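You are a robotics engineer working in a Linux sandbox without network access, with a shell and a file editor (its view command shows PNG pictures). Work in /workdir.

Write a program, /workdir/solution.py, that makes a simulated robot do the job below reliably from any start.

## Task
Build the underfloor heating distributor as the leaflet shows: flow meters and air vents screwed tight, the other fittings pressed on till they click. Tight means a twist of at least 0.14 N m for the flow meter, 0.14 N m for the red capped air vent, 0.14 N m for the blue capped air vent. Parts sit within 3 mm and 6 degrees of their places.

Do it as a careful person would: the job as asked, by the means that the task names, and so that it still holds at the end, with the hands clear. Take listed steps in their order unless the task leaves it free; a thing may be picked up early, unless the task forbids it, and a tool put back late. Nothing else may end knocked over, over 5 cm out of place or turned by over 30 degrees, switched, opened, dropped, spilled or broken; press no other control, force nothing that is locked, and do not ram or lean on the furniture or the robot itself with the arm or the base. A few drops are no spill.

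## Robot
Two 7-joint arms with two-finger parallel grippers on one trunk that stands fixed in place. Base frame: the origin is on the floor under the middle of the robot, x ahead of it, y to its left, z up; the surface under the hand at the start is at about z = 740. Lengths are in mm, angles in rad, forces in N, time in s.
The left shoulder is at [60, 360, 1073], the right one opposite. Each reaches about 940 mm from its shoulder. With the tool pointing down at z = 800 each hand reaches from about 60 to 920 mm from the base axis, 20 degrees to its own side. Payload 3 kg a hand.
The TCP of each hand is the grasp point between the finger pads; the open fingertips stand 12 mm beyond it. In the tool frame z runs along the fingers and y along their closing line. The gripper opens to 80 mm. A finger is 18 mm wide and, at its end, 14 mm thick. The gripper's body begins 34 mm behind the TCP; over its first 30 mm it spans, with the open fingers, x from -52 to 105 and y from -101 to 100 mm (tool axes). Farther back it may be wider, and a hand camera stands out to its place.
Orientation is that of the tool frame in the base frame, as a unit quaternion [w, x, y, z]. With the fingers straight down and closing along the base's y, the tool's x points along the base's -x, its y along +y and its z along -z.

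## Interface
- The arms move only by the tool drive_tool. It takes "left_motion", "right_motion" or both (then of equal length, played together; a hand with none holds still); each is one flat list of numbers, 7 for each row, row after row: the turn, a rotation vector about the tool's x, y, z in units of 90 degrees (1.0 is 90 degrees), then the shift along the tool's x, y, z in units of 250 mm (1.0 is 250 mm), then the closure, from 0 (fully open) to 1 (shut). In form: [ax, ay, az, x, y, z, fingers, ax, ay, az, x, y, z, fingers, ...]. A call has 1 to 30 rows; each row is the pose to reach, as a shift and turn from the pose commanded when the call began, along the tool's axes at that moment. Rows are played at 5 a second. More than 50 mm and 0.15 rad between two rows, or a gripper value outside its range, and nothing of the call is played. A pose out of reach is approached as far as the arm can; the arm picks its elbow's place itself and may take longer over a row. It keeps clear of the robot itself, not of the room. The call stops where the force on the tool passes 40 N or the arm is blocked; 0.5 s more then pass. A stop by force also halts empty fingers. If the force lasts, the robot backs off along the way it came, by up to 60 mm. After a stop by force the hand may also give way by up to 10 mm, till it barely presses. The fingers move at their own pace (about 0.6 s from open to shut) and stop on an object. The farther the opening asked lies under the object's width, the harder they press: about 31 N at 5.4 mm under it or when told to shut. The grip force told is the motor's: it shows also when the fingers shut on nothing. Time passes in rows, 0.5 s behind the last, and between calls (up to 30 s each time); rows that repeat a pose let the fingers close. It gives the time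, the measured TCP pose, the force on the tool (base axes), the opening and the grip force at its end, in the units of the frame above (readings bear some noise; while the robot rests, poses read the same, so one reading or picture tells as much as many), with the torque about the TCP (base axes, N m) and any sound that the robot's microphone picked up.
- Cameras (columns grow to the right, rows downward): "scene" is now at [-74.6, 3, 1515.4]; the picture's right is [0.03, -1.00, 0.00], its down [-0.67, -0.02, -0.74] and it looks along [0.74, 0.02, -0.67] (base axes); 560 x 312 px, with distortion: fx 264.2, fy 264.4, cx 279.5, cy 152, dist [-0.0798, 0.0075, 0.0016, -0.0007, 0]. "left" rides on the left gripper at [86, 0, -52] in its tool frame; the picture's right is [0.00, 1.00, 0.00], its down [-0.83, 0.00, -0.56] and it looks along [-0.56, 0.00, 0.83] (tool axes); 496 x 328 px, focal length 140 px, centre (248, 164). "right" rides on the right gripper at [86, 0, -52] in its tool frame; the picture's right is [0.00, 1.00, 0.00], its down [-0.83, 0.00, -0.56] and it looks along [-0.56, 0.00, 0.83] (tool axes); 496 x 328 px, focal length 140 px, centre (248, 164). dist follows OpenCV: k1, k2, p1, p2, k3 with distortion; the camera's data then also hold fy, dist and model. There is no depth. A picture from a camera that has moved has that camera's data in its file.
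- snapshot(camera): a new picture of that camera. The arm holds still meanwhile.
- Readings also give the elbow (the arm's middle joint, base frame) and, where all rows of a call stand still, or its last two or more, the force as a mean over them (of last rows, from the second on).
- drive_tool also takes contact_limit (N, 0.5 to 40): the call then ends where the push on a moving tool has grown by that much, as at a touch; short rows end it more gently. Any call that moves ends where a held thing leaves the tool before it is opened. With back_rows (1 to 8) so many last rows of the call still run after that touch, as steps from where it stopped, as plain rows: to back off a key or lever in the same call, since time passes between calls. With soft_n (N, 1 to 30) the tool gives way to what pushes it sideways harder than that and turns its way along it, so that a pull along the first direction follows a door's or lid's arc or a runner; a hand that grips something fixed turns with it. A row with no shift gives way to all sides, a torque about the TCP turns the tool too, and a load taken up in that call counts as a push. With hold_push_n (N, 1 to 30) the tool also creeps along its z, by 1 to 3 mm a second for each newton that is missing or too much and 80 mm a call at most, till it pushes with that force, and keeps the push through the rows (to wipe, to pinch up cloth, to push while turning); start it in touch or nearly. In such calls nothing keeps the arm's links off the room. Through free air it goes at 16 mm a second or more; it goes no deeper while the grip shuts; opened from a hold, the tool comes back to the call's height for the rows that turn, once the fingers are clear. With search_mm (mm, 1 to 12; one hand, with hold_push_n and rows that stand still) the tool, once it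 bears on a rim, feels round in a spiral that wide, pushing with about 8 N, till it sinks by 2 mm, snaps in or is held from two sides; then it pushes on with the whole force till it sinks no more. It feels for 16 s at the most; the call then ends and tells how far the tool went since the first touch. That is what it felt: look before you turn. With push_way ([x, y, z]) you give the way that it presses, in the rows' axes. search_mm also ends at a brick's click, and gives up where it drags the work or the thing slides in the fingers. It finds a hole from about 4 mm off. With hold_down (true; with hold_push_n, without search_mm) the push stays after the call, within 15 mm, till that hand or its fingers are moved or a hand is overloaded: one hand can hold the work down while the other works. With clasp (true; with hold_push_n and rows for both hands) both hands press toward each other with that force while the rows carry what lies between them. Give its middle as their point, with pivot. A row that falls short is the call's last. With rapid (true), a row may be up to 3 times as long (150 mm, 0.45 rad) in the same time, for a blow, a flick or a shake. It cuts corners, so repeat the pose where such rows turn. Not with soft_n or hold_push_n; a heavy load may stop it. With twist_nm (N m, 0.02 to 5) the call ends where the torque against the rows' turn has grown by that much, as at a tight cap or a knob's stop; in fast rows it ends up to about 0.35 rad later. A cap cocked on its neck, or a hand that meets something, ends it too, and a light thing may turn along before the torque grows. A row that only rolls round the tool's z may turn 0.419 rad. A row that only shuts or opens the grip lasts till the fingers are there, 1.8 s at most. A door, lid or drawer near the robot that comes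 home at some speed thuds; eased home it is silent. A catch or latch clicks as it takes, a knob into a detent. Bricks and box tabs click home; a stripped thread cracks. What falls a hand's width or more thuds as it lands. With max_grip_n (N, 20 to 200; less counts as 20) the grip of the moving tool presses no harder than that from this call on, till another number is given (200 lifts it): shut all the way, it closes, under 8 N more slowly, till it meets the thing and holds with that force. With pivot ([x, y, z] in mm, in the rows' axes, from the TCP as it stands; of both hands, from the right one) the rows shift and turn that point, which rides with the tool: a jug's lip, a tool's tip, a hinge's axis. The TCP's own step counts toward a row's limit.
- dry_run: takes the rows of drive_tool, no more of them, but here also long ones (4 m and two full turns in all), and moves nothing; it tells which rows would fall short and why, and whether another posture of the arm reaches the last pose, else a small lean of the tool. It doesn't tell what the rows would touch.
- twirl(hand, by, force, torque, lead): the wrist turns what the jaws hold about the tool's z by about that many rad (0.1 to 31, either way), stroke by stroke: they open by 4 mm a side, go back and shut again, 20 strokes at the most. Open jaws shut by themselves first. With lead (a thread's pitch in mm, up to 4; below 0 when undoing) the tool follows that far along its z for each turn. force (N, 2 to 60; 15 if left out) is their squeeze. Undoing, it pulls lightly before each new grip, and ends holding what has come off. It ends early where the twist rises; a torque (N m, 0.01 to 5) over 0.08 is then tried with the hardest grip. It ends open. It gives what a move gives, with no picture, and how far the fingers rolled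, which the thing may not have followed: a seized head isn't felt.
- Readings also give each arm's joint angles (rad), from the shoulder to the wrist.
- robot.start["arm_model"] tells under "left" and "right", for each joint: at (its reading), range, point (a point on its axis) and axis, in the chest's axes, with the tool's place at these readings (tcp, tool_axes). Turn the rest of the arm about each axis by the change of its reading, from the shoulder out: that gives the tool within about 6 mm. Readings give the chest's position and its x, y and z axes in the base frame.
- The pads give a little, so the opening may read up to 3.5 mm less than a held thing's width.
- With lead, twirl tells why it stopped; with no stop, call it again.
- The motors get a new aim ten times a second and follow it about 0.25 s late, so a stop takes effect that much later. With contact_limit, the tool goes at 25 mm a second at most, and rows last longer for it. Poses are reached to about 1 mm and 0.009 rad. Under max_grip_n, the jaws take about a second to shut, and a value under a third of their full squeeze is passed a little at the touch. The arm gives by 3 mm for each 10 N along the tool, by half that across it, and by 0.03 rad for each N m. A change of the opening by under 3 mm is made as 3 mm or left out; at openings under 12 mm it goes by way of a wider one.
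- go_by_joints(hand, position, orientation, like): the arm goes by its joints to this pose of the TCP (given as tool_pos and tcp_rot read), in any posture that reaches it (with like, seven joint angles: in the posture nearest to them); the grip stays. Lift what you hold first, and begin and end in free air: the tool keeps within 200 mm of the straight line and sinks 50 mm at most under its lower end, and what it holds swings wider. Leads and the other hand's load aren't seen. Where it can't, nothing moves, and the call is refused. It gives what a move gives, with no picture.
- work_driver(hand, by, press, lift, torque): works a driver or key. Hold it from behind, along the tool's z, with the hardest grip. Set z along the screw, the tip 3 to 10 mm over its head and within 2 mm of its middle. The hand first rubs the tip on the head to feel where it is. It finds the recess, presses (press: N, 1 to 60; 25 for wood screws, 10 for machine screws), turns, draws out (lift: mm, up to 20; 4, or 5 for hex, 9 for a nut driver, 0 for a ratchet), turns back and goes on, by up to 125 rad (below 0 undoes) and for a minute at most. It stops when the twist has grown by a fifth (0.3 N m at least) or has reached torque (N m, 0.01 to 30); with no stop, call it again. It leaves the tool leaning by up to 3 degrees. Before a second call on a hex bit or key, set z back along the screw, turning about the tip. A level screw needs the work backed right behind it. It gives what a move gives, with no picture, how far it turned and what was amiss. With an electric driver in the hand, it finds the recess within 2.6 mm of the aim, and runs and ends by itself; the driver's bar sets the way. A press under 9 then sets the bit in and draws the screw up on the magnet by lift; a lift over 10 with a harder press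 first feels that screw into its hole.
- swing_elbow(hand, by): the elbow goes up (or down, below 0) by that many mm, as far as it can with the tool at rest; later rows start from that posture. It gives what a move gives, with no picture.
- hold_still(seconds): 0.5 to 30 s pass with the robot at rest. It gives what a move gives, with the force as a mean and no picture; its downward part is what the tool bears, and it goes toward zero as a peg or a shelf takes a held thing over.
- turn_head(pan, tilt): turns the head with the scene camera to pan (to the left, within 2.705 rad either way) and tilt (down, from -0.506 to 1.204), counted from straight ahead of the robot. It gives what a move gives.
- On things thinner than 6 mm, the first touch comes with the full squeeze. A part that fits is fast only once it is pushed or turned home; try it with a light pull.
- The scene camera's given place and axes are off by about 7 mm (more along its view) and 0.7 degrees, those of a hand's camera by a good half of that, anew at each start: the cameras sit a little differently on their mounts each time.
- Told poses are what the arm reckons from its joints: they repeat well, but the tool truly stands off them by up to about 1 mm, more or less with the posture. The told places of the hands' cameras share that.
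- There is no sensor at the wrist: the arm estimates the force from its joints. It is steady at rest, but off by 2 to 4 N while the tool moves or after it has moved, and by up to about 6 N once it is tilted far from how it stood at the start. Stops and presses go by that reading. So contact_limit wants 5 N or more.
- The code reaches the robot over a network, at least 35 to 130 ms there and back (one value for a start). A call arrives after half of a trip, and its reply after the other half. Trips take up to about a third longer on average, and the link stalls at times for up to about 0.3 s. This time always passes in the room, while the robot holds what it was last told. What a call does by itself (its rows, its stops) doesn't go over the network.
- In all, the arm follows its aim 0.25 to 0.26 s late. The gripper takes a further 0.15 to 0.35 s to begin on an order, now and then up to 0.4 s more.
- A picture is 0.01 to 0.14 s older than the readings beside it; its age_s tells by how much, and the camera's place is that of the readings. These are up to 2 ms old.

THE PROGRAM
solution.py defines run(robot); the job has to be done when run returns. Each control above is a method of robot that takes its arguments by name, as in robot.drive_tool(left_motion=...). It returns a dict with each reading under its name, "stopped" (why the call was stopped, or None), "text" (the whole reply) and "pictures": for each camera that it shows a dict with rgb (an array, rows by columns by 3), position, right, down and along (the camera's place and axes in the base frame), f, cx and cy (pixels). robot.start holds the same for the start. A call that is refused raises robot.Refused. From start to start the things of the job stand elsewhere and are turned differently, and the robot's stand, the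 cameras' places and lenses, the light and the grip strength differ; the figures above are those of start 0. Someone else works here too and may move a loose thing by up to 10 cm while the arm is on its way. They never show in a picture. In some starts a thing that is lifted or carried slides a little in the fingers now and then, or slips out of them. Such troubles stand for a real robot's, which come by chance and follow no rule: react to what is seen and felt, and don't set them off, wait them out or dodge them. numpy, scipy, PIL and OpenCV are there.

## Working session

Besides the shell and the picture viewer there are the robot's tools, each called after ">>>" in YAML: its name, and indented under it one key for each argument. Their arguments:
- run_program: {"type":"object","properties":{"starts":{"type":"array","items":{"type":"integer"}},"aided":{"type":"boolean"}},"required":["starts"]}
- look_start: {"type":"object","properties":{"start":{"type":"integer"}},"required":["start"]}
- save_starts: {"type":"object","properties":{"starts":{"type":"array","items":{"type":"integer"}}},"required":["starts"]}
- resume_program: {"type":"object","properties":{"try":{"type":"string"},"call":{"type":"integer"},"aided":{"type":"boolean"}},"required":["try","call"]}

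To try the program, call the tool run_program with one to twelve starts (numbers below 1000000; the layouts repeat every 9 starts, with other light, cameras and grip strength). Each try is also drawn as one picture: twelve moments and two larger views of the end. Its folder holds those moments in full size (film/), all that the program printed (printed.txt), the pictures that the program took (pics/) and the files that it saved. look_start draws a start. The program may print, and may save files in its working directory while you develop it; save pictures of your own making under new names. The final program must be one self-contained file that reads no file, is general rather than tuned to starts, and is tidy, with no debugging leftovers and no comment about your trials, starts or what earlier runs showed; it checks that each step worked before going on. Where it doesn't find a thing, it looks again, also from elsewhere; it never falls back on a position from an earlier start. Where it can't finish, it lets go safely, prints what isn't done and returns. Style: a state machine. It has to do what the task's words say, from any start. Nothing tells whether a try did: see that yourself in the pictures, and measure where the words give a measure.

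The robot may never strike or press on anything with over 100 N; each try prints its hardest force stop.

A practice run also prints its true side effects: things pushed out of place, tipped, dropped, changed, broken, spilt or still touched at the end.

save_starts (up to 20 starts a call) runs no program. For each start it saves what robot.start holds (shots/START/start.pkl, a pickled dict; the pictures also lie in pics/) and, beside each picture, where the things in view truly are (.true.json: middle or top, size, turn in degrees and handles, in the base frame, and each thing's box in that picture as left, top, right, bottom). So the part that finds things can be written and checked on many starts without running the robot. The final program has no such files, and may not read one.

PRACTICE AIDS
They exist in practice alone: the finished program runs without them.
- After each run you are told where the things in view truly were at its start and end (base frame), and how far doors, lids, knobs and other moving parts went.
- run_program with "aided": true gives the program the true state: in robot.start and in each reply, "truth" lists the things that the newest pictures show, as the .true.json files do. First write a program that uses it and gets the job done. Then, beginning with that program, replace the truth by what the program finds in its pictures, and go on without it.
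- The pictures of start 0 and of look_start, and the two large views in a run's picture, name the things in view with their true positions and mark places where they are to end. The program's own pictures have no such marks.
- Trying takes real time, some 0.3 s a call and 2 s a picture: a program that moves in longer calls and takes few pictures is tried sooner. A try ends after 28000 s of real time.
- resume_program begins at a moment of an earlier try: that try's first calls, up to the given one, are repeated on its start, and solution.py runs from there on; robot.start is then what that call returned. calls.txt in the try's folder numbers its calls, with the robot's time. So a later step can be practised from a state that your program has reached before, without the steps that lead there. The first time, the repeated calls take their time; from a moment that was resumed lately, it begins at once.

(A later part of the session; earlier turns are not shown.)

```bash
cd /workdir/dev; cat src/40_plan.py
```

```text
# ---------------------------------------------------------------- planning grips and routes

PAD, FINGERTIP = 3.5, 12.0              # from the TCP along the fingers to the pads' middle, and to their end
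HUB, WRIST_RADIUS = 207.0, 60           # from the TCP back to the wrist; how thick that is
SPIN_STEP = 15
SPINS = np.arange(-180, 180, SPIN_STEP)
SPARE = 14.0                            # how much wider than a part the fingers open to take it
BAR_OPENING, BAR_GRIP, BAR_DEPTHS, ROCKING = 62.0, 25.0, (4, 2, 0), 12.0
SAG = 6.0                               # how far a bar may tip between the pads on its way
PINCH, PINCH_GAP = 66.0, 4.0            # the width over two studs of a bar; how far off the bar the fingers come down


def box_points(low, high, step):
    axes = [np.linspace(a, b, int(np.ceil((b - a) / step)) + 1) for a, b in zip(low, high)]
    points = np.stack(np.meshgrid(*axes), -1).reshape(-1, 3)
    return points[((points == low) | (points == high)).any(1)]


@lru_cache
def gripper_points(opening):
    """Points on the fingers, body, plug, camera and wrist, in the tool's frame."""
    finger = box_points((-9, 0, -34), (9, 14, 12), 4.7)
    finger[:, 1] = opening / 2 + finger[:, 1] * (1 + ramp(finger[:, 2], 0, -26) * 12 / 14)
    return np.float32(np.vstack([
        finger, finger * [1, -1, 1],
        box_points((-20, -102, -50), (20, 102, -34), 9), box_points((-31, -102, -90), (31, 102, -50), 16),
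        box_points((-52, -16, -81), (-20, 16, -44), 9), box_points((20, -14, -74), (110, 14, -42), 9),
        *(drum(55, (z, z - 30), GREY, sides=16).corners for z in (-110, -170, -230))]))


def shoulder(side):
    return vec(60, 360 * SIGN[side], 1073)


def wrist(side, pos, rot):
    """The wrist's middle at these tool poses; it lies off the tool's axis, toward the raised elbow."""
    ahead = rot[..., 2]
    hub = pos - HUB * ahead
    forearm = unit(hub - shoulder(side)) - 0.5 * UP
    return hub - 88 * unit(forearm - np.sum(forearm * ahead, -1, keepdims=True) * ahead)


def arm_shortfall(terrain, side, pos, rot):
    """By how much tool poses would have to rise for the wrist to clear the things."""
    spine = [pos - way * rot[..., 2] for way in (150, 180, HUB, 240)]
    return terrain.shortfall(np.stack([*spine, wrist(side, pos, rot)], -2), WRIST_RADIUS)


def strain(side, pos, rot, table, leeway=0):
    """How awkward poses are for an arm: 0 if handy, infinite if they are out of its reach by over a leeway."""
    middle = wrist(side, pos, rot)
    stretch, back = np.linalg.norm(middle - shoulder(side), axis=-1), middle - pos
    twist = SIGN[side] * np.degrees(np.arctan2(np.sum(back * rot[..., 1], -1), np.sum(back * rot[..., 0], -1)))
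    yaw = SIGN[side] * heading(rot)
    twist = yaw + wrap(twist - yaw)
    possible = (stretch < 716 + leeway) & (twist < 124) & (abs(yaw) < 166) & (middle[..., 2] > table + 100)
    cost = np.interp(stretch, (670, 705, 716, 724), (0, 1.4, 3, 12))
    cost += np.interp(abs(twist), (45, 100, 124), (0, 0.5, 3))
    return np.where(possible, cost + ramp(-SIGN[side] * pos[..., 1], 80, 220), np.inf)


def ease(world, terrain, side, poses, opening):
    """How good each of an array of tool poses is: its room in mm, less its strain; -inf if it is impossible."""
    pos, rot = np.float32(poses.pos).reshape(-1, 3), np.float32(poses.rot).reshape(-1, 3, 3)
    strains, room = strain(side, pos, rot, world.table), np.full(len(pos), -np.inf)
    hopeful = np.flatnonzero(np.isfinite(strains) & (arm_shortfall(terrain, side, pos, rot) <= 0))
    cloud = gripper_points(opening)
    for margin, points in ((0, cloud[::9]), (1.5, cloud), (3, cloud), (5, cloud)):
        points = pos[hopeful, None] + points @ rot[hopeful].transpose(0, 2, 1)
        free = (points[..., 2] > world.table + 1 + margin / 3) & (points[..., 0] < world.board.pos[0] + WALL - margin)
        hopeful = hopeful[free.all(1) & (terrain.shortfall(points, margin) <= 0)]
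        room[hopeful] = margin or -np.inf
    return (room - strains).reshape(poses.pos.shape[:-1])


def grip(spin, lean, point, shy=0.0):
    """The tool's pose in a part's frame, with the pads' middle at a point or a little short of it."""
    rot = tool(spin, lean)
    return Pose(point - (PAD + shy) * rot[:, 2], rot)


def combined(frames, grips):
    """The tool's poses for each grip on each frame, as one pose of arrays."""
    (places, rots), (offsets, turns) = ((np.array([p.pos for p in poses]), np.array([p.rot for p in poses]))
                                        for poses in (frames, grips))
    return Pose(places + np.einsum("sij,gj->gsi", rots, offsets), np.einsum("sij,gjk->gsik", rots, turns))


def alike(pose, kind):
    """The frames in which a part looks the same."""
    if kind is KINDS["bar"]:
        return [pose]
    level = 0 if stands(pose) else np.degrees(np.arctan2(pose.rot[2, 1], pose.rot[2, 0]))
    return [Pose(pose.pos, pose.rot @ turn("z", spin)) for spin in (SPINS + level if kind.round else (0, 180))]


@dataclass
class Move:
    """One part's way in one hand, to its slot or to a free spot on the table."""
    side: str
    part: Thing
    grip: Pose              # the tool in the part's frame, as it closes
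    place: Pose             # the tool where it lets go
    width: float
    rough: bool = False     # whether the part may turn as the fingers close
    slot: Slot = None
    score: float = 0.0
    stroke: tuple = (0, 0)  # where a stroke of screwing begins and ends, as spins from the place
    rolled: bool = False    # whether it takes a bar from its rest

    @property
    def pick(self):
        return self.part @ self.grip


def release_opening(part, width):
    return width + (6.5 if part.name == "clamp" else 9.0)


class Takings:
    """Those of some grips with which a hand can take a part where it is."""

    def __init__(self, world, side, part, width, grips, rough=False):
        self.world, self.side, self.part, self.width, self.rough = world, side, part, width, rough
        picks = combined(alike(part, kind_of(part)), grips)
        scores = ease(world, world.terrain(), side, picks, width + SPARE)
        scores -= 0.03 * np.degrees(np.arccos(np.clip(-picks.rot[..., 2, 2], -1, 1)))
        scores -= np.linspace(0, 0.3, len(grips))[:, None]
        usable = np.flatnonzero(np.isfinite(scores).any(1))
        self.grips, self.scores = [grips[g] for g in usable], scores[usable]
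        self.picks = Pose(picks.pos[usable], picks.rot[usable])

    def moves(self, frames, slot=None, promise=0.0):
        """The best moves into these frames; a promise tells what each frame is worth."""
        if not self.grips:
            return []
        world, part, picks, places = self.world, self.part, self.picks, combined(frames, self.grips)
        worth = ease(world, world.terrain(part), self.side, places, release_opening(part, self.width)) + promise
        back = ahead = np.zeros(worth.shape)
        if slot and kind_of(part).screwed:          # the strokes need room to both sides
            back, ahead = (np.cumprod([np.roll(worth, way * k, 1) > 0.5 for k in range(1, 5)], 0).sum(0)
                           for way in (-1, 1))
            worth = np.where((ahead >= 2) & (back + ahead >= 3), worth + 0.6 * (back + ahead - 8), -np.inf)
        moves = []
        for g in np.flatnonzero(np.isfinite(worth).any(1)):
            scores = self.scores[g, :, None] + worth[g]
            scores -= 0.008 * abs(heading(picks.rot[g])[:, None] - heading(places.rot[g]))
            for i, j in zip(*np.unravel_index(np.argsort(-scores, None)[:6], scores.shape)):
                if np.isfinite(scores[i, j]):
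                    moves.append(Move(self.side, part, part.inverse() @ Pose(picks.pos[g, i], picks.rot[g, i]),
                                      Pose(places.pos[g, j], places.rot[g, j]), self.width, self.rough, slot,
                                      scores[i, j], (SPIN_STEP * back[g, j], -SPIN_STEP * ahead[g, j])))
        return moves


def upright_grips(kind):
    if kind is KINDS["bar"]:
        return [grip(spin, lean, vec(0, BAR_GRIP, kind.heights[0])) for lean in (-16, -10) for spin in (90, -90)]
    return [grip(0, lean, height * UP) for height in kind.heights[:2] for lean in range(-30, 31, 5)]


def fitting_moves(world, slot, part):
    """The moves that take a standing part straight to a slot."""
    kind = kind_of(part)
    takings = [Takings(world, side, part, kind.width, upright_grips(kind)) for side in SIGN]
    moves = [move for taking in takings for move in taking.moves(alike(slot.seat, kind), slot)]
    for move in moves:
        move.score -= apart(part.pos, slot.seat.pos) / 100
    return moves


def fitters(world, slot):
    """The hands that can work at a slot."""
    kind = kind_of(slot)
    places = combined(alike(slot.seat, kind), [grip(0, lean, kind.heights[0] * UP) for lean in (0, 10, 20)])
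    return [side for side in SIGN if np.isfinite(strain(side, places.pos, places.rot, world.table)).any()]


def pushing_pose(world, part, favoured):
    """The hand and its pose that best set the shut fingers on a seated part: flat, where that is in reach."""
    height, terrain, options = part.shape.corners[:, 2].max(), world.terrain(part), []
    for side, lean in product(SIGN, (0, 15)):
        poses = combined([part], [grip(spin, lean, (height + lean / 6) * UP, FINGERTIP - PAD) for spin in SPINS])
        worths = ease(world, terrain, side, poses, 0)[:, 0] - 0.003 * abs(heading(poses.rot[:, 0])) - lean / 3
        best = worths.argmax()
        options.append((worths[best] + (side == favoured), side, Pose(poses.pos[best, 0], poses.rot[best, 0])))
    return max(options, key=lambda option: option[0])[1:]


def free_spots(world, part):
    """Places in front of the board from which a part can go on to its slot, nearest first."""
    slot = min((slot for slot in world.slots if slot.name == part.name and not slot.filled),
               key=lambda slot: apart(slot.seat.pos, part.pos))
    berths = [(other.middle, other.shape.radius + (55 if stands(other) else 110))
              for other in world.loose if other is not part]
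    rows, reach = ((-255,), 150) if part.name in BARS else ((-175, -215, -255), 480)
    spots = [world.board.place(vec(x, y, 0)) for x in rows for y in range(-reach, reach + 1, 30)]
    spots = [spot for spot in spots
             if (apart(spot, part.pos) > 50 or not stands(part))
             and all(apart(spot, middle) > berth for middle, berth in berths)
             and any(strain(side, spot + 20 * UP, DOWN, world.table) < 0.5 for side in fitters(world, slot))]
    chosen = []
    for spot in sorted(spots, key=lambda spot: apart(spot, part.middle) + 0.3 * apart(spot, slot.seat.pos)):
        if all(apart(spot, other) > 55 for other in chosen):
            chosen.append(spot)
    return chosen[:5]


def lying_at(part, spot, tilt, across):
    """The frames of a part that touches the table at a spot, tilted about the grip's closing line."""
    frames = []
    for yaw in SPINS:
        rot = turn("ZYZ", [yaw, tilt, -across])
        lowest = (part.shape.corners @ rot[2]).min()
        frames.append(Pose(spot - flat(rot @ part.shape.middle) - lowest * UP, rot))
    return frames


@lru_cache
def side_grips(kind, across):
    """Grips on the sides of a fallen part, with which it can be raised; a bar is pinched by two studs or outlets."""
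    if kind is KINDS["bar"]:
        leans = np.arange(-90, 91, 5)
        gaps = PINCH_GAP + (FINGERTIP - PAD) * np.cos(np.radians(leans)) + 9 * abs(np.sin(np.radians(leans)))
        return [grip(spin, lean + flip, vec(0, STUDS[2] / 2, -gap if flip else BAR_TOP + gap))
                for flip in (0, 180) for spin in (0, 180) for lean, gap in zip(leans, gaps)]
    return [grip(spin, lean, height * UP, shy) for shy in (0, 5) for height in kind.heights
            for spin in (across, across + 180) for lean in range(-180, 180, 5)]


def rough_grips(part, tilt, across, slant):
    """Grips across or along a part, give or take a slant, with which it can only be moved."""
    frame, ends = lying_at(part, 0 * UP, tilt, across)[0], np.ptp(part.shape.corners, axis=0)
    points = frame.place(part.shape.middle + np.outer((0, -0.3, 0.3), ends * (ends == ends.max())))
    return [frame.inverse() @ grip(spin, lean, flat(point) + max(point[2], 11 + abs(lean) / 12) * UP)
            for point in points for spin in SPINS[abs(wrap(SPINS, 90)) <= slant] for lean in (0, -15, 15, 30, 45)]


def prospects(world, part, spot, tilt, across, width):
    """For each yaw of a part that lies at a spot: how well it could be raised further."""
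    kind, terrain = kind_of(part), world.terrain(part)
    grips, lower = side_grips(kind, across), max(rest for rest in kind.rests if rest < tilt - 50 or not rest)
    picks, places = (combined(lying_at(part, spot, angle, across), grips) for angle in (tilt, lower + kind.topple))
    return np.max([ease(world, terrain, side, picks, width + SPARE)
                   + ease(world, terrain, side, places, width + SPARE).max(1, keepdims=True) for side in SIGN], (0, 1))


def aside_moves(world, part):
    """Sets of moves that take a part to a free spot and leave it as upright as they can, best set first."""
    kind, spots, lies, is_bar = kind_of(part), free_spots(world, part), nearest_rest(part), part.name in BARS
    across, width, terrain = 0, kind.width, world.terrain(part)
    if is_bar:
        across, width = 180 * (part.rot[2, 0] > 0), PINCH
    elif not kind.round and abs(part.rot[2, 1]) > 0.3:      # on its side, a clamp is raised by its ends
        across, width = 90, np.ptp(part.shape.corners[:, 0])

    def sets(takings, rest, tilt):
        for spot in spots if any(taking.grips for taking in takings) else ():
            promise = prospects(world, part, spot, rest, across, width) if rest else 0.0
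            frames = lying_at(part, spot, tilt, across)
            points = np.array([frame.place(part.shape.frame) for frame in frames])
            room = (terrain.shortfall(points, 10) <= 0) & (points[..., 0].min(1) > EDGE + 30)
            yield [move for taking in takings for move in taking.moves(frames, None, np.where(room, promise, -np.inf))]

    grips = upright_grips(kind) if stands(part) and not is_bar else side_grips(kind, across)
    square = [Takings(world, side, part, width, grips, is_bar) for side in SIGN]
    for rest in kind.rests:
        for tilt in rest + kind.topple * np.arange(3):
            if tilt == lies or tilt < lies - 30:
                yield from sets(square, rest, tilt)
    for slant in () if is_bar else (15, 45):
        grips = rough_grips(part, lies, across, slant)
        for span in (66, 48, 30):
            yield from sets([Takings(world, side, part, span, grips, True) for side in SIGN], lies, lies)


def hemmed_in(world, part):
    """Whether a part could be taken if there were no other loose parts around it."""
    bare = copy(world)
    bare.loose = [other for other in world.loose if other is part or other.name in BARS]
    return any(aside_moves(bare, part))


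def bar_moves(world, slot, bar):
    """The moves that take a bar from its rest to its seat, each with the loose parts that are in its way.

    The rest is so far off that the tool has to reach it rolled back; the bar rolls with it as the grip shuts."""
    side = "left" if bar.pos[1] > world.board.pos[1] else "right"
    parts = [(part, Terrain([part])) for part in world.loose if part.name not in BARS]
    axis, options = vec(0, BAR_GRIP, BAR_TOP / 2), []
    for depth, lean, roll in product(BAR_DEPTHS, (-10, -16, -22), range(24, 43, 2)):
        level = grip(90 * SIGN[side], lean, axis)
        rolled = backed(level.turned(turn("y", -roll), axis).shifted(vec(-3, 0, 0)), -depth)
        move = Move(side, bar, rolled, slot.seat @ level, BAR_TOP, slot=slot, rolled=True)
        first = rocked(move.pick, ROCKING)
        strains = sum(strain(side, pose.pos, pose.rot, world.table, 8)
                      for pose in (first, move.pick, rocked(move.place, SAG)))
        if np.isfinite(strains):
            swept = [move.pick, *(backed(first, way) for way in (0, 20, 40, 60))]
            bars = [slot.seat, *(backed(move.pick, way) @ level.inverse() for way in (25, 50))]
            points = np.vstack([*(pose.place(gripper_points(BAR_OPENING)) for pose in swept),
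                                *(pose.place(bar.shape.frame) for pose in bars)])
            blockers = [part for part, terrain in parts if terrain.shortfall(points, 5) > 0]
            move.score = 2 * depth - 10 * len(blockers) - roll / 4 - strains / 2
            options.append((move, blockers))
    return sorted(options, key=lambda option: -option[0].score)


def rocked(pose, angle):
    """The tool turned about the closing line through the pads' middle."""
    return pose.turned(about(-angle * pose.rot[:, 1]), pose.place(PAD * UP))


def backed(pose, way):
    return pose.shifted(-way * pose.rot[:, 2])


def shut_in(world):
    """The loose parts that could not be taken any more once the distributor has grown around them."""
    built = [world.board, *world.rests, *(slot.part for slot in world.slots)]
    parts = []
    for part in world.loose:
        if part.name not in BARS and stands(part):
            kind = kind_of(part)
            step = min(k for k, slot in enumerate(world.slots[::-1]) if slot.name == part.name)
            terrain = Terrain([part, *built[:len(built) - step - 1]])
            picks = combined(alike(part, kind), upright_grips(kind))
            if max(ease(world, terrain, side, picks, kind.width + SPARE).max() for side in SIGN) < 1.6:
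                parts.append(part)
    return parts


def waypoint(pose):
    """A tool's pose as x, y, z, its yaw, and its tilt about the base's x and y."""
    tilt = swing(-UP, pose.rot[:, 2])
    return np.r_[pose.pos, heading(tilt.T @ pose.rot), Rotation.from_matrix(tilt).as_rotvec(degrees=True)[:2]]


def posed(row):
    return Pose(row[:3], about(flat(row[4:])) @ tool(row[3]))


def midway(start, goal):
    return posed((waypoint(start) + waypoint(goal)) / 2)


def stepped(poses, pace):
    """The rows of a motion through some poses."""
    waypoints = np.array([waypoint(pose) for pose in poses])
    steps = np.diff(waypoints, axis=0)
    costs = np.max([np.linalg.norm(steps[:, :3], axis=1) / pace, -steps[:, 2] / 15,
                    np.hypot(abs(steps[:, 3]), np.linalg.norm(steps[:, 4:], axis=1)) / 6.5], 0)
    total = np.r_[0, np.cumsum(costs + 1e-6)]
    marks = np.linspace(0, total[-1], int(np.ceil(total[-1])) + 1)[1:]
    return [posed(row) for row in np.transpose([np.interp(marks, total, column) for column in waypoints.T])]


def detour(board, start, goal):
    """The corners of a way round the distributor, for what falls in between its bars is beyond the fingers' reach."""
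    (x, y, _), (goal_x, goal_y, _) = board.inverse().place(np.array([start, goal]))
    front, flank = -150, 260 if y > 20 else -215
    inward = goal_x > front and -215 < goal_y < 260
    corners = [(front, goal_y)] if inward else []
    if x > front and (inward or goal_y / flank < 1):
        corners = [(front, flank if y / flank > 1 else y), *corners]
        if inward and abs(flank - goal_y) < goal_x - front:
            corners = [(goal_x, flank)]
    return [board.place(flat(corner)) for corner in corners]


def route(terrain, side, start, goal, cloud, floor, pace, margin, corners=()):
    """A way up, across and down toward a goal, as low as the floor and the margin over the things allow."""
    ends = np.array([waypoint(start), waypoint(goal)])
    track = np.array([start.pos, *corners, goal.pos])[:, :2]
    marks = np.r_[0, np.cumsum(np.linalg.norm(np.diff(track, axis=0), axis=1) + 1e-9)]
    rows = np.linspace(*ends, 120)
    rows[:, :2] = np.transpose([np.interp(np.linspace(0, marks[-1], len(rows)), marks, column) for column in track.T])
    line = [posed(row) for row in rows]
    points = np.array([pose.at_height(0).place(cloud) for pose in line])
    needed = np.maximum(terrain.shortfall(points, margin), floor - points[..., 2].min(1))
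    rots = np.array([pose.rot for pose in line])
    needed = np.maximum(needed, rows[:, 2] + arm_shortfall(terrain, side, rows[:, :3], rots))
    needed[[0, -1]] = np.maximum(needed[[0, -1]], ends[:, 2])
    ridge = np.minimum(np.maximum.accumulate(needed), np.maximum.accumulate(needed[::-1])[::-1])
    run = np.linspace(0, marks[-1] + np.linalg.norm(ends[1, 3:] - ends[0, 3:]), len(line))
    line = [pose.at_height(z) for pose, z in zip(line, (ridge - abs(run - run[:, None])).max(1))]
    rise = stepped([start, line[0]], pace)
    return rise + rise[-1:] + stepped(line, pace) + stepped([line[-1], goal.at_height(needed[-1])], pace)
```

```bash
cd /workdir/dev; cat src/50_hand.py
```

```text
# ---------------------------------------------------------------- the hands

CRUISE, LOW = 72.0, 10.0        # least height over the table of an empty gripper, and of a carried part
MARGIN = 17                     # kept from all things on the way
SLANT = 0.2                     # how far an arm gives way outward for each mm that it gives way upward


class Hand:
    def __init__(self, robot, side):
        self.robot, self.side = robot, side
        self.mount, self.tint = np.zeros(6), None               # of its camera
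        self.asked, self.clicked = 80.0, False                  # the opening; whether a part was heard to go home
        self.part, self.hold, self.width = None, None, 0.0      # what it holds, and that thing's pose in the tool
        self.read(robot.start)

    def read(self, reply):
        w, *xyz = reply[f"{self.side}_tcp_rot"]
        self.pose = Pose(vec(*reply[f"{self.side}_tool_pos"]), Rotation.from_quat([*xyz, w]).as_matrix())
        self.opening = reply[f"{self.side}_opening"]
        self.stopped, self.text = reply.get("stopped") or "", reply["text"]
        self.clicked = "snap" in self.text or self.clicked and "pop" not in self.text
        if self.part:
            self.part.put(self.pose @ self.hold)
            if self.lost_hold():
                raise Trouble(f"the {self.part.name} slipped out of the fingers")

    def rows(self, poses, openings):
        rows = []
        for pose, opening in zip(poses, openings):
            step = self.pose.inverse() @ pose
            rows += [*Rotation.from_matrix(step.rot).as_rotvec(degrees=True) / 90, *step.pos / 250, 1 - opening / 80]
        return {f"{self.side}_motion": [float(value) for value in rows]}

    def play(self, poses, openings=None, **options):
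        """Moves through poses; tells whether it got to their end without a stop."""
        openings = np.broadcast_to(self.asked if openings is None else openings, len(poses))
        for first in range(0, len(poses), 30):
            part = slice(first, first + 30)
            self.asked = openings[part][-1]
            self.read(self.robot.drive_tool(**self.rows(poses[part], openings[part]), **options))
            if self.stopped:
                return False
        return True

    def reach(self, poses, openings=None, **options):
        """Like play, for motions that are of no use where the arm falls short of their end."""
        ended = self.play(poses, openings, **options)
        if ended and self.cramped() and not self.pose.near(poses[-1], 4, 3):
            raise Trouble(f"the {self.side} arm falls short")
        return ended

    def cramped(self):
        return "out of reach" in self.text

    def unwind(self, height):
        """Rises to a height, and takes the arm from there back to the posture that it began in."""
        place, rot, angles = (self.robot.start[f"{self.side}_{key}"] for key in ("tool_pos", "tcp_rot", "joint angles"))
        goal = self.pose.at_height(height).shifted(vec(-30, 0, 0))
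        for _ in range(3):
            self.play(stepped([self.pose, goal], 30)[:30])
            if self.pose.pos[2] > height - 30:
                self.read(self.robot.go_by_joints(hand=self.side, position=place, orientation=rot, like=angles))
                break
            goal = midway(goal, Pose(goal.pos, DOWN))

    def lost_hold(self):
        return self.opening < self.width - 6 or "left the tool" in self.stopped

    def first_miss(self, poses):
        """The first of a series of poses that the arm would fall short of; None if it reaches them all."""
        try:
            text = self.robot.dry_run(**self.rows(poses, [self.asked] * len(poses)))["text"]
        except self.robot.Refused:
            return poses[-1]
        return poses[int(re.search(r"row (\d+)", text)[1]) - 1] if "short by" in text else None

    def jaws(self, opening, **options):
        self.play([self.pose] * 2, opening, **options)

    def let_go(self, opening):
        self.part = None
        self.jaws(min(opening, 80))

    def travel(self, world, goal, opening=None, backing=0.0):
        """Goes over all things toward a goal, if need be backing out first, and stops at the safe height above it."""
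        opening, start = self.asked if opening is None else opening, backed(self.pose, backing)
        cloud, floor, pace, margin, corners = gripper_points(max(opening, self.asked)), CRUISE, 42, MARGIN, ()
        if self.part:
            cloud = np.vstack([gripper_points(self.width), self.hold.place(self.part.shape.frame)])
            floor, pace = LOW, 28
            if self.part.name in BARS:
                floor = margin = 2 * MARGIN
            else:
                corners = detour(world.board, start.pos, goal.pos)
        poses = stepped([self.pose, start], pace) if backing else []
        poses += route(world.terrain(self.part), self.side, start, goal, cloud, world.table + floor, pace, margin,
                       corners)
        rising = [apart(pose.pos, self.pose.pos) < 0.01 and pose is not poses[-1] for pose in poses]
        if not self.reach(poses, np.where(np.cumprod(rising), self.asked, opening)):
            raise Trouble(f"the {self.side} hand was stopped on its way")

    def feel(self, goal, limit=8.0, slow=0.0, way=UP):
        """Lines up with a goal and goes to it against a way, for the last mm slowly; tells whether it touched."""
        distance = max((self.pose.pos - goal.pos) @ way, 0.0)
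        slow = min(slow, distance)
        above, near = goal.shifted(distance * way), goal.shifted(slow * way)
        poses = stepped([self.pose, above], 10) + [above] + stepped([above, near], 15) + stepped([near, goal], 2)
        return not self.reach(poses, contact_limit=limit)

    def press(self, force):
        """Pushes down with a force. Under load the arm gives way outward, so the push is aimed inward."""
        way = unit(UP + SLANT * unit(flat(self.pose.pos - shoulder(self.side))))
        self.feel(self.pose.shifted(-40 * way), force, slow=40, way=way)

    def look(self):
        picture = self.robot.snapshot(camera=self.side)["pictures"][self.side]
        fingers = [Thing("finger", self.pose @ Pose(vec(0, way * self.opening / 2, 0), np.diag([way, way, 1.0])))
                   for way in (1, -1)]
        return View(picture, self.mount, self.tint, fingers)

    def look_twice(self, world, goal, opening=None):
        """Views from beside a goal and from over it, which together tell heights."""
        across = unit(flat(goal.rot[:, 1]))
        across *= np.sign(across @ (shoulder(self.side) - goal.pos))
        views = []
        for pose in (goal.shifted(45 * across), goal):
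            self.travel(world, pose, opening)
            views.append(self.look())
        return views
```

```bash
cd /workdir/dev; cat src/60_machine.py
```

```text
# ---------------------------------------------------------------- the state machine

# Poses of the left hand, mirrored for the right: x, y, height over the table, yaw, lean and roll.
SURVEY_POSES = ((560, 260, 160, 0, 0, 0), (760, 130, 190, 0, 10, 0), (760, 400, 180, 0, 10, 0),
                (720, 330, 160, 70, 0, 0), (720, 260, 160, -80, 0, 0), (560, 200, 140, -70, -20, 0),
                (520, 180, 120, 0, -25, 0), (520, 280, 130, 0, 0, 25), (520, 160, 130, 0, 0, -25),
                (560, 220, 120, 60, 15, 0))
PARKED = (450, 480, 210, 0, 0, 0)
TABLE = 740.0                   # about; the cameras measure it
PITCH, TURNS = 2.0, 3.0         # of the threads
TWIST = 0.22                    # N m; a stroke that meets this much has found its part tight
PRESSES = (28, 33)              # N
HIGH = 300.0                    # over the table; there an arm may swing freely
SLOT_TRIES, ALL_TRIES = 30, 80  # setbacks and moves aside that one slot and the whole job may take
DEAD_ENDS = 3

State = Enum("State", "SURVEY PLAN AIM PICK CARRY LAY INSERT PRESS SCREW RELEASE PUSH CHECK REGRIP FIND RECOVER END")


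class Hopeless(Exception):
    """The job cannot be finished."""


def aligned(place, hold, seat, kind):
    """The tool's pose near a planned one that puts a held part squarely into its seat."""
    rot = swing((place @ hold).rot[:, 2], seat.rot[:, 2]) @ place.rot
    if not kind.round:
        rot = turn("z", wrap(seat.yaw - (Pose(place.pos, rot) @ hold).yaw, 180)) @ rot
    return Pose(seat.pos - rot @ hold.pos, rot)


def squared(hold, grip):
    """A part's pose in the tool, turned and centred by the pads till it lies between them as in a grip."""
    pads = hold @ grip
    middle = pads.place(PAD * UP)
    return hold.turned(swing(pads.rot[:, 1], vec(0, 1, 0)), middle).shifted(vec(0, -middle[1], 0))


def pecks(kind):
    """Shifts and turns with which to try a seat again."""
    if kind is KINDS["bar"]:
        return [(vec(x, y, 0), yaw) for y in (0, 1.8, -1.8)
                for x, yaw in ((0, 0), (1.3, 0), (-1.3, 0), (0, 0.8), (0, -0.8))]
    return [(turn("z", angle) @ vec(radius, 0, 0), 0) for radius, count in ((0, 1), (1.4, 6), (2.8, 10))
            for angle in np.arange(count) * 360 / count]


class Builder:
    """Each state is the method of its name, and gives the next state."""

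    def __init__(self, robot):
        self.robot, self.world = robot, World(TABLE)
        self.hands = {side: Hand(robot, side) for side in SIGN}
        self.hand = None            # the one at work; the other is parked
        self.move = self.seat = self.taken = None
        self.home = False           # whether the part at work has clicked, or is tight
        self.pushed = False         # whether the fingertips have felt its height
        self.turned = 0.0           # how far it has been screwed in
        self.misses = []            # poses that an arm has refused in the present round of planning
        self.pecks, self.failed = [], []
        self.slot_tries = self.all_tries = self.dead_ends = 0

    def run(self, state=State.SURVEY):
        try:
            while state is not State.END:
                state = self.step(state)
        except Hopeless as reason:
            print(f"Giving up: {reason}.")
        self.withdraw()
        undone = [slot.name for slot in self.world.slots if not slot.filled] if self.world.board else ["everything"]
        print(f"Not fitted: {', '.join(undone)}." if undone else "The distributor is built.")

    def step(self, state):
        try:
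            return getattr(self, state.name.lower())()
        except (Trouble, self.robot.Refused) as trouble:
            print(f"{state.name}: {trouble}")
            self.failed += [self.move] if self.move else []
            self.spend_try()
            return State.RECOVER

    def spend_try(self):
        self.slot_tries, self.all_tries = self.slot_tries + 1, self.all_tries + 1
        if self.slot_tries > SLOT_TRIES or self.all_tries > ALL_TRIES:
            raise Hopeless("too many tries have failed")

    def withdraw(self):
        for hand in self.hands.values():
            try:
                if hand.part:
                    self.free_hand()
                self.park(hand)
            except (Trouble, self.robot.Refused) as trouble:
                print(f"Withdrawing: {trouble}")

    def stance(self, hand, values):
        x, y, height, yaw, lean, roll = values
        sign = SIGN[hand.side]
        return Pose(vec(x, sign * y, self.world.table + height), tool(sign * yaw, lean, sign * roll))

    def take(self, side):
        """Makes one hand the working one."""
        for hand in self.hands.values():
            if hand.side != side:
                self.park(hand)
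        self.hand = self.hands[side]
        return self.hand

    def park(self, hand):
        goal = self.stance(hand, PARKED)
        if apart(hand.pose.pos, goal.pos) > 20:
            hand.travel(self.world, goal, 80)

    def look_round(self, side, stances):
        hand, views = self.take(side), []
        for values in stances:
            hand.travel(self.world, self.stance(hand, values), 80)
            views.append(hand.look())
        return views

    # ---- looking

    def survey(self):
        world, views = self.world, {side: self.look_round(side, SURVEY_POSES) for side in SIGN}
        world.table = float(np.mean([TABLE] + [calibrate(views[side], TABLE, rough=True)[1] for side in SIGN]))
        for side, hand in self.hands.items():
            hand.mount, _ = calibrate(views[side], world.table, rough=False)
            hand.tint = colour_cast(views[side], world.table)
            for view in views[side]:
                view.tint = hand.tint
        world.find_board(views["left"] + views["right"])
        world.find_missing(views["left"] + views["right"])
        return State.PLAN

    def find(self):
        """Looks for missing parts near where they last were, and then all over the table."""
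        world = self.world
        x, y, _ = world.missing[0].middle
        side = "left" if y > world.board.pos[1] else "right"
        x, y = np.clip(x, 540, 800), np.clip(SIGN[side] * y, 20, 480)
        views = self.look_round(side, ((x - 20, y + 110, 170, -55, 5, 0), (x - 70, y, 170, 0, 5, 0),
                                       (x - 30, max(y - 110, 30), 170, 45, 0, 0)))
        for side in (side, *(other for other in SIGN if other != side), None):
            world.review(views)
            world.find_missing(views)
            if not world.missing:
                return State.PLAN
            if side:
                views += self.look_round(side, SURVEY_POSES[:6])
        if all(stands(part) for part in world.loose if part.name in BARS):
            raise Hopeless(f"the {world.missing[0].name} is nowhere to be seen")
        world.buried, world.missing = world.buried + world.missing, []
        return State.PLAN

    # ---- choosing

    def plan(self):
        world, self.misses = self.world, []
        if world.missing:
            self.spend_try()
            return State.FIND
        slot = next((slot for slot in world.slots if not slot.filled), None)
        if slot is None:
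            return State.END
        parts = sorted((part for part in world.loose if part.name == slot.name),
                       key=lambda part: (not stands(part), apart(part.pos, slot.seat.pos)))
        urgent = [part for part in world.loose if not stands(part) and part.name not in BARS]
        urgent += [part for part in shut_in(world) if part.name != slot.name]
        bar_down = slot.name in BARS and not stands(parts[0])
        self.move = self.clearing_move(parts) if bar_down else None
        self.move = self.move or self.clearing_move(urgent) or self.rolled_move(slot, parts[0])
        self.move = self.move or self.part_move(slot, parts)
        if self.move is None:
            return self.start_over(parts)
        if self.move.slot:
            return State.AIM
        self.spend_try()
        return State.PICK

    def start_over(self, parts):
        """With no way to take these parts, the arms are unwound and the parts are looked for afresh."""
        self.dead_ends += 1
        if self.dead_ends > DEAD_ENDS:
            raise Hopeless(f"no way to take the {parts[0].name} to its place")
        for side in SIGN:
            self.take(side).unwind(self.world.table + HIGH)
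        for part in parts:
            self.world.lose(part)
        return State.PLAN

    def rolled_move(self, slot, bar):
        """Takes a bar from its rest to its seat, or first a part out of its way."""
        if not (stands(bar) and self.world.on_rest(bar)):
            return None
        for move, blockers in bar_moves(self.world, slot, bar):
            self.misses = []
            move = self.clearing_move(blockers) if blockers else self.best([move])
            if move:
                return move
        return None

    def part_move(self, slot, parts):
        """Takes a part to a slot; failing that to a better spot; failing that, makes room around it."""
        slots = [other for other in self.world.slots if other.name == "clamp" == slot.name and not other.filled]
        moves = [move for slot in slots or [slot] for part in parts if stands(part)
                 for move in fitting_moves(self.world, slot, part)]
        return self.best(moves) or self.clearing_move(parts)

    def clearing_move(self, parts):
        """Sets one of these parts aside, or else a neighbour that hems it in."""
        def aside(candidates):
            moves = (self.best(moves) for part in candidates for moves in aside_moves(world, part))
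            return next(filter(None, moves), None)

        def neighbours():
            for part in filter(lambda part: hemmed_in(world, part), parts):
                others = (other for other in world.loose if other not in parts and other.name not in BARS)
                yield from sorted((other for other in others if apart(other.middle, part.middle) < 140),
                                  key=lambda other: apart(other.middle, part.middle))

        world = self.world
        return aside(parts) or aside(neighbours())

    def best(self, moves):
        """The best of these moves that the arm itself agrees to."""
        def blame(move):
            return sum(move.side == other.side and move.part is other.part
                       and between(move.pick.rot, other.pick.rot) < 25 for other in self.failed)

        for move in sorted(moves, key=lambda move: 2 * blame(move) - move.score)[:60]:
            over_pick, over_place = (pose.at_height(self.world.table + 170) for pose in (move.pick, move.place))
            picks = [rocked(move.pick, ROCKING), move.pick] if move.rolled else [move.pick]
            poses = [over_pick, *picks, over_pick, midway(over_pick, over_place), over_place, move.place]
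            poses += [rocked(over_place, SAG)] * move.rolled
            poses += [move.place.turned(turn("z", spin), move.slot.seat.pos) for spin in move.stroke if spin]
            if not any(side == move.side and miss.near(pose, 12, 4) for side, miss in self.misses for pose in poses):
                hand = self.take(move.side)
                miss = hand.first_miss([midway(hand.pose, over_pick), *poses])
                if miss is None:
                    return move
                self.misses.append((move.side, miss))
        return None

    # ---- taking and carrying

    def aim(self):
        """Measures the seat with the empty hand, held as it will be when it brings the part."""
        slot = self.move.slot
        views = self.hand.look_twice(self.world, self.move.place, 60)
        near = None if slot.name in BARS else (slot.seat.pos, 40)
        fit = settle(slot.base, views, SLIDE, self.world.things, near)
        if fit.share < 0.3 or fit.points < 10:
            raise Trouble(f"the seat of the {slot.name} is not to be seen")
        self.seat = fit.pose @ slot.offset
        return State.PICK

    def pick(self):
        world, hand, move, part = self.world, self.hand, self.move, self.move.part
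        opening = BAR_OPENING if move.rolled else move.width + SPARE
        if stands(part):
            hand.travel(world, backed(rocked(move.pick, ROCKING), 70) if move.rolled else move.pick, opening)
            views = [hand.look()]
        else:
            views = hand.look_twice(world, move.pick, opening)
        world.review(views)
        if world.missing:
            return State.PLAN
        if move.rolled:
            goal = rocked(move.pick, ROCKING)
            touched = hand.feel(goal, way=-goal.rot[:, 2])
        elif ease(world, world.terrain(), hand.side, move.pick, opening) == -np.inf:
            self.spend_try()
            return State.PLAN
        else:
            touched = hand.feel(move.pick)
        if touched:
            world.lose(part)
            raise Trouble(f"the fingers met something on their way to the {part.name}")
        views.append(hand.look())
        fit = world.refit(part, views[-1:], 200)
        if fit.share < 0.15 or apart(fit.pose.middle, part.middle) > 3.5:
            world.lose(part)
            raise Trouble(f"the {part.name} has been moved")
        if move.rolled:
            part.put(fit.pose)
            self.grip_bar()
        else:
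            self.grip_part(views)
        self.taken, self.home, self.pushed, hand.clicked = hand.pose, False, False, False
        return State.CARRY

    def grip_part(self, views):
        hand, move, part = self.hand, self.move, self.move.part
        seen = self.world.refit(part, views, 200).pose
        if move.rough and part.name in BARS:        # its studs are short, so the fingers are set against the bar
            way = part.rot[:, 2] * np.sign(move.grip.pos[2])
            hand.feel(hand.pose.shifted(-(PINCH_GAP + 0.5) * way), slow=5, way=way)
        hand.jaws(0, max_grip_n=200)
        if hand.opening < 8 or not move.rough and abs(hand.opening - move.width + 0.7) > 2.5:
            hand.jaws(move.width + SPARE)
            raise Trouble(f"the fingers did not close squarely on the {part.name}")
        hand.hold = squared(hand.pose.inverse() @ seen, move.grip)
        hand.part, hand.width = part, hand.opening if move.rough else move.width

    def grip_bar(self):
        """Shuts on a bar's edges and rocks the tool till the bar has rolled flat between the pads."""
        hand, move = self.hand, self.move
        hand.jaws(0, max_grip_n=200)
        for _ in range(5):
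            pick = move.pick.shifted(hand.pose.place(PAD * UP) - move.pick.place(PAD * UP))
            hand.play([rocked(pick, angle * ROCKING) for angle in (0.5, 0, 0.5, 1, 0.5, 0)])
            if hand.opening < move.width + 1:
                break
        upright = move.place.inverse() @ move.slot.seat
        tilted = (hand.pose @ upright).rot          # the bar now stands on one edge on its rest
        axis = move.part.pos[2] + BAR_TOP / 2 * (abs(tilted[2, 0]) + tilted[2, 2]) - 1
        if abs(hand.opening - move.width) > 1.5 or hand.pose.pos[2] > axis + 4:
            hand.play([hand.pose] * 8, np.linspace(hand.opening, BAR_OPENING, 8))
            raise Trouble(f"the {move.part.name} does not lie flat and deep between the pads")
        held = hand.pose @ upright
        held = held.shifted(hand.pose.rot[:, 2] * (axis - held.place(BAR_TOP / 2 * UP)[2]) / hand.pose.rot[2, 2])
        hand.part, hand.hold, hand.width = move.part, hand.pose.inverse() @ held, move.width
        hand.play(stepped([hand.pose, Pose(hand.pose.pos + vec(-3, 0, 3), move.pick.rot)], 5))

    def target(self):
        """The tool's pose with the held part in its seat."""
        return aligned(self.move.place, self.hand.hold, self.seat, kind_of(self.move.part))

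    def carry(self):
        if self.move.slot is None:
            self.hand.travel(self.world, self.move.place)
            return State.LAY
        if not self.at_seat():
            self.hand.travel(self.world, self.target(), backing=90 if self.move.rolled else 0)
        if self.move.part.name in BARS:
            self.measure_bar()
        self.pecks = pecks(kind_of(self.move.part))
        return State.INSERT

    def measure_bar(self):
        """Looks how the bar lies between the pads."""
        hand, bar = self.hand, self.hand.part
        view, (x, y, z) = hand.look(), hand.pose.rot.T
        ways_off = [np.r_[x, 0, 0, 0], np.r_[z, 0, 0, 0], np.r_[0, 0, 0, y], np.r_[0, 0, 0, 0.3 * UP]]
        others = [thing for thing in self.world.things if thing is not bar]

        def settled(pose, reaches):
            return settle(Thing(bar.name, pose), [view], ways_off, others, (hand.pose.pos, 200), reaches)

        guesses = [bar.shifted(shift) for shift in (0 * z, -7 * z, 7 * z, 14 * z, 9 * x, -9 * x)]
        if self.move.rough:         # pinched by its studs, it sags
            guesses = [bar.turned(about(angle * y), hand.pose.place(PAD * UP)) for angle in range(-48, 49, 12)]
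        fit = max((settled(guess, (6, 4, 2.5)) for guess in guesses), key=lambda fit: fit.share)
        fit = settled(fit.pose, (4, 2.5, 2.5, 1.5, 1.5))
        if fit.share < 0.35:
            raise Trouble(f"the {bar.name} is not to be made out between the fingers")
        hand.hold = squared(hand.pose.inverse() @ fit.pose, hand.hold.inverse())
        bar.put(hand.pose @ hand.hold)

    def lay(self):
        world, hand, move = self.world, self.hand, self.move
        sure, place = stands(self.taken @ hand.hold) and not move.rough, move.place
        if move.part.name in BARS:
            goal = place @ move.grip.inverse()
            if goal.tilt < 45:
                self.measure_bar()
            place = goal @ hand.hold.inverse()
            world.missing, world.buried = world.missing + world.buried, []
        self.put_down(place)
        hand.travel(world, hand.pose)
        if sure:
            world.review([hand.look()])
        else:                       # it may have turned, rolled, or fallen either way
            world.lose(move.part)
        return State.PLAN

    def put_down(self, place):
        """Lowers the held part till it stands, and lets go."""
        hand, part = self.hand, self.hand.part
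        hand.feel(place.shifted(-1.5 * UP), slow=8)
        hand.let_go(BAR_OPENING if self.move.rolled else hand.width + SPARE)
        part.put(toppled(part, self.world.table + (REST_HEIGHT - OUTLETS if self.move.rolled else 0)))

    # ---- fitting

    def rise(self):
        """How high the held part's foot stands over its seat."""
        return self.hand.pose.pos[2] - self.target().pos[2]

    def at_seat(self):
        return self.move.slot is not None and apart(self.move.part.pos, self.seat.pos) < 10

    def fastening(self):
        part = self.move.part
        return State.RELEASE if part.name in BARS else State.SCREW if kind_of(part).screwed else State.PRESS

    def lift_off(self):
        """Raises the held part off its seat, so gently that nothing is torn out; tells whether it came free."""
        hand, start, part = self.hand, self.hand.pose, self.move.part
        way = max(kind_of(part).rim + 3 - self.rise(), 2.5)
        if part.name in BARS:
            return hand.play(stepped([start, start.shifted(way * UP)], 5))
        ended = hand.play(stepped([start, start.shifted(way * UP)], 1.2), contact_limit=8)
        return ended or hand.pose.pos[2] > start.pos[2] + 2.5

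    def insert(self):
        """Lowers the part onto its seat; where it stands on a rim, the next try is a little to the side."""
        hand, part, kind = self.hand, self.move.part, kind_of(self.move.part)
        if self.rise() < kind.rim + 3 and not self.lift_off():
            return self.fastening()
        if not self.pecks:
            raise Trouble(f"the {part.name} does not go into its place")
        (shift, yaw), self.turned = self.pecks.pop(0), 0.0
        goal = self.target().turned(turn("z", yaw), self.seat.pos).shifted(shift)
        touched = hand.feel(goal.shifted(-6 * UP), slow=kind.rim + 10)
        if hand.clicked or touched and -3 < self.rise() < kind.entered:
            self.home = part.name in BARS
            return self.fastening()
        if not 0 < self.rise() < kind.rim + 2.5:
            if part.name not in BARS:
                raise Trouble(f"the {part.name} does not sit in the fingers as it was taken")
            self.spend_try()
            self.lift_off()
            self.measure_bar()
        return State.INSERT

    def press(self):
        hand = self.hand
        for force in PRESSES:
            if not hand.clicked:
                hand.press(force)
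        self.home = hand.clicked
        if not self.home and self.lift_off():
            raise Trouble(f"the {self.move.part.name} does not click")
        return State.RELEASE

    def screw(self):
        """Turns the part stroke by stroke, till three strokes in a row end at the twist of a tight one."""
        hand, part, (first, last) = self.hand, self.move.part, self.move.stroke
        wide, axis, entry = release_opening(part, hand.width), part.pos, hand.pose
        depth = np.clip(self.rise(), 0, PITCH * TURNS)

        def arc(start, angle, sink=0.0):
            return [start.turned(turn("z", share * angle), axis).shifted(-share * sink * UP)
                    for share in np.linspace(0, 1, int(abs(angle) / 7) + 2)[1:]]

        stalls, spin, turned = 0, 0.0, 0.0
        while True:
            start, sink = hand.pose, (1.2 if turned < 60 else 0) + PITCH * (spin - last) / 360
            due = self.turned + spin - last > (TURNS - 0.1) * 360
            free = hand.play(arc(start, last - spin, sink), twist_nm=TWIST if due else 2 * TWIST)
            stalls = 0 if free else stalls + 1
            reached = spin + wrap(hand.pose.yaw - start.yaw)
            turned, self.turned = (angle + max(spin - reached, 10) for angle in (turned, self.turned))
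            if stalls == 3 or turned > (TURNS + 2) * 360:
                self.home = True
                return State.RELEASE
            level = entry.shifted(-min(PITCH * turned / 360, depth) * UP)
            back = arc(level.turned(turn("z", reached), axis), first - reached)
            hand.part = None
            hand.play([hand.pose] + back, wide)
            hand.play(back[-1:] * 3, [wide, 0, 0], max_grip_n=200)
            hand.part, spin = part, first

    def release(self):
        hand, part = self.hand, self.move.part
        hand.let_go(hand.width + 18 if part.name in BARS else release_opening(part, hand.width))
        part.put(Pose(self.seat.pos, part.rot if part.name == "clamp" else self.seat.rot))
        hand.travel(self.world, hand.pose)
        doubtful = self.fastening() is State.PRESS and (kind_of(part).cocks or not self.home)
        return State.PUSH if doubtful else State.CHECK

    def push(self):
        """Pushes on the part with the flat of the shut fingers, which rights it if it is cocked."""
        world, move = self.world, self.move
        side, top = pushing_pose(world, move.part, move.side)
        hand = self.take(side)
        hand.travel(world, top, 0)
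        hand.feel(top.shifted(-2 * UP), slow=14)
        hand.press(PRESSES[0])
        self.home, self.pushed = abs(hand.pose.pos[2] - top.pos[2]) < 2.5, True
        self.take(move.side).travel(world, move.place, release_opening(move.part, move.width))
        return State.CHECK

    def check(self):
        """Looks whether the part sits where it should; in doubt, also from elsewhere."""
        world, hand, slot, part = self.world, self.hand, self.move.slot, self.move.part
        ways_off = LIFT + ([1] if part.name in BARS else [])
        fit = settle(part, [hand.look()], ways_off, world.things)
        if fit.share < 0.35 or abs(fit.pose.pos[2] - part.pos[2]) > 2:
            views = hand.look_twice(world, self.move.place)
            fit = max((settle(Thing(part.name, part.shifted(rise * UP)), views, ways_off, world.fixtures)
                       for rise in (0, 5, kind_of(part).rim)), key=lambda fit: fit.share)
        if fit.share < 0.3:
            world.lose(part)
            raise Trouble(f"the {part.name} is not in its place")
        if not self.home or fit.pose.pos[2] > self.seat.pos[2] + 3 and not self.pushed:
            print(f"The {part.name} is not home yet.")
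            self.spend_try()
            if self.home and self.fastening() is State.PRESS:
                return State.PUSH
            part.put(fit.pose)
            return State.REGRIP
        world.loose.remove(part)
        slot.part.put(slot.seat.shifted(flat(fit.pose.pos - self.seat.pos)))
        slot.filled, self.slot_tries, self.failed = True, 0, []
        return State.PLAN

    def regrip(self):
        """Takes hold again of a part that stands on its seat without being home."""
        hand, part = self.hand, self.move.part
        hand.feel(self.target().shifted(part.pos - self.seat.pos))
        hand.jaws(0, max_grip_n=200)
        hand.part, self.pecks = part, pecks(kind_of(part))
        return State.INSERT

    # ---- setbacks

    def free_hand(self):
        """Puts the held part back where it was taken from; tells whether it was left on its seat instead."""
        hand = self.hand
        if self.at_seat() and (hand.lost_hold() or not self.lift_off()):
            self.release()
            return True
        if hand.lost_hold():
            self.world.lose(hand.part)
            hand.let_go(hand.width + SPARE)
        else:
            hand.travel(self.world, self.taken)
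            self.put_down(self.taken)
        return False

    def recover(self):
        """Frees the working hand and looks what has changed."""
        world, hand = self.world, self.hand
        if world.board is None:
            return State.SURVEY
        if hand.cramped() and not (hand.part and self.at_seat()):
            hand.unwind(world.table + HIGH)
        if hand.part and self.free_hand():
            return State.CHECK
        hand.travel(world, hand.pose)
        if not world.missing:
            world.review([hand.look()])
        return State.PLAN


def run(robot):
    Builder(robot).run()
```

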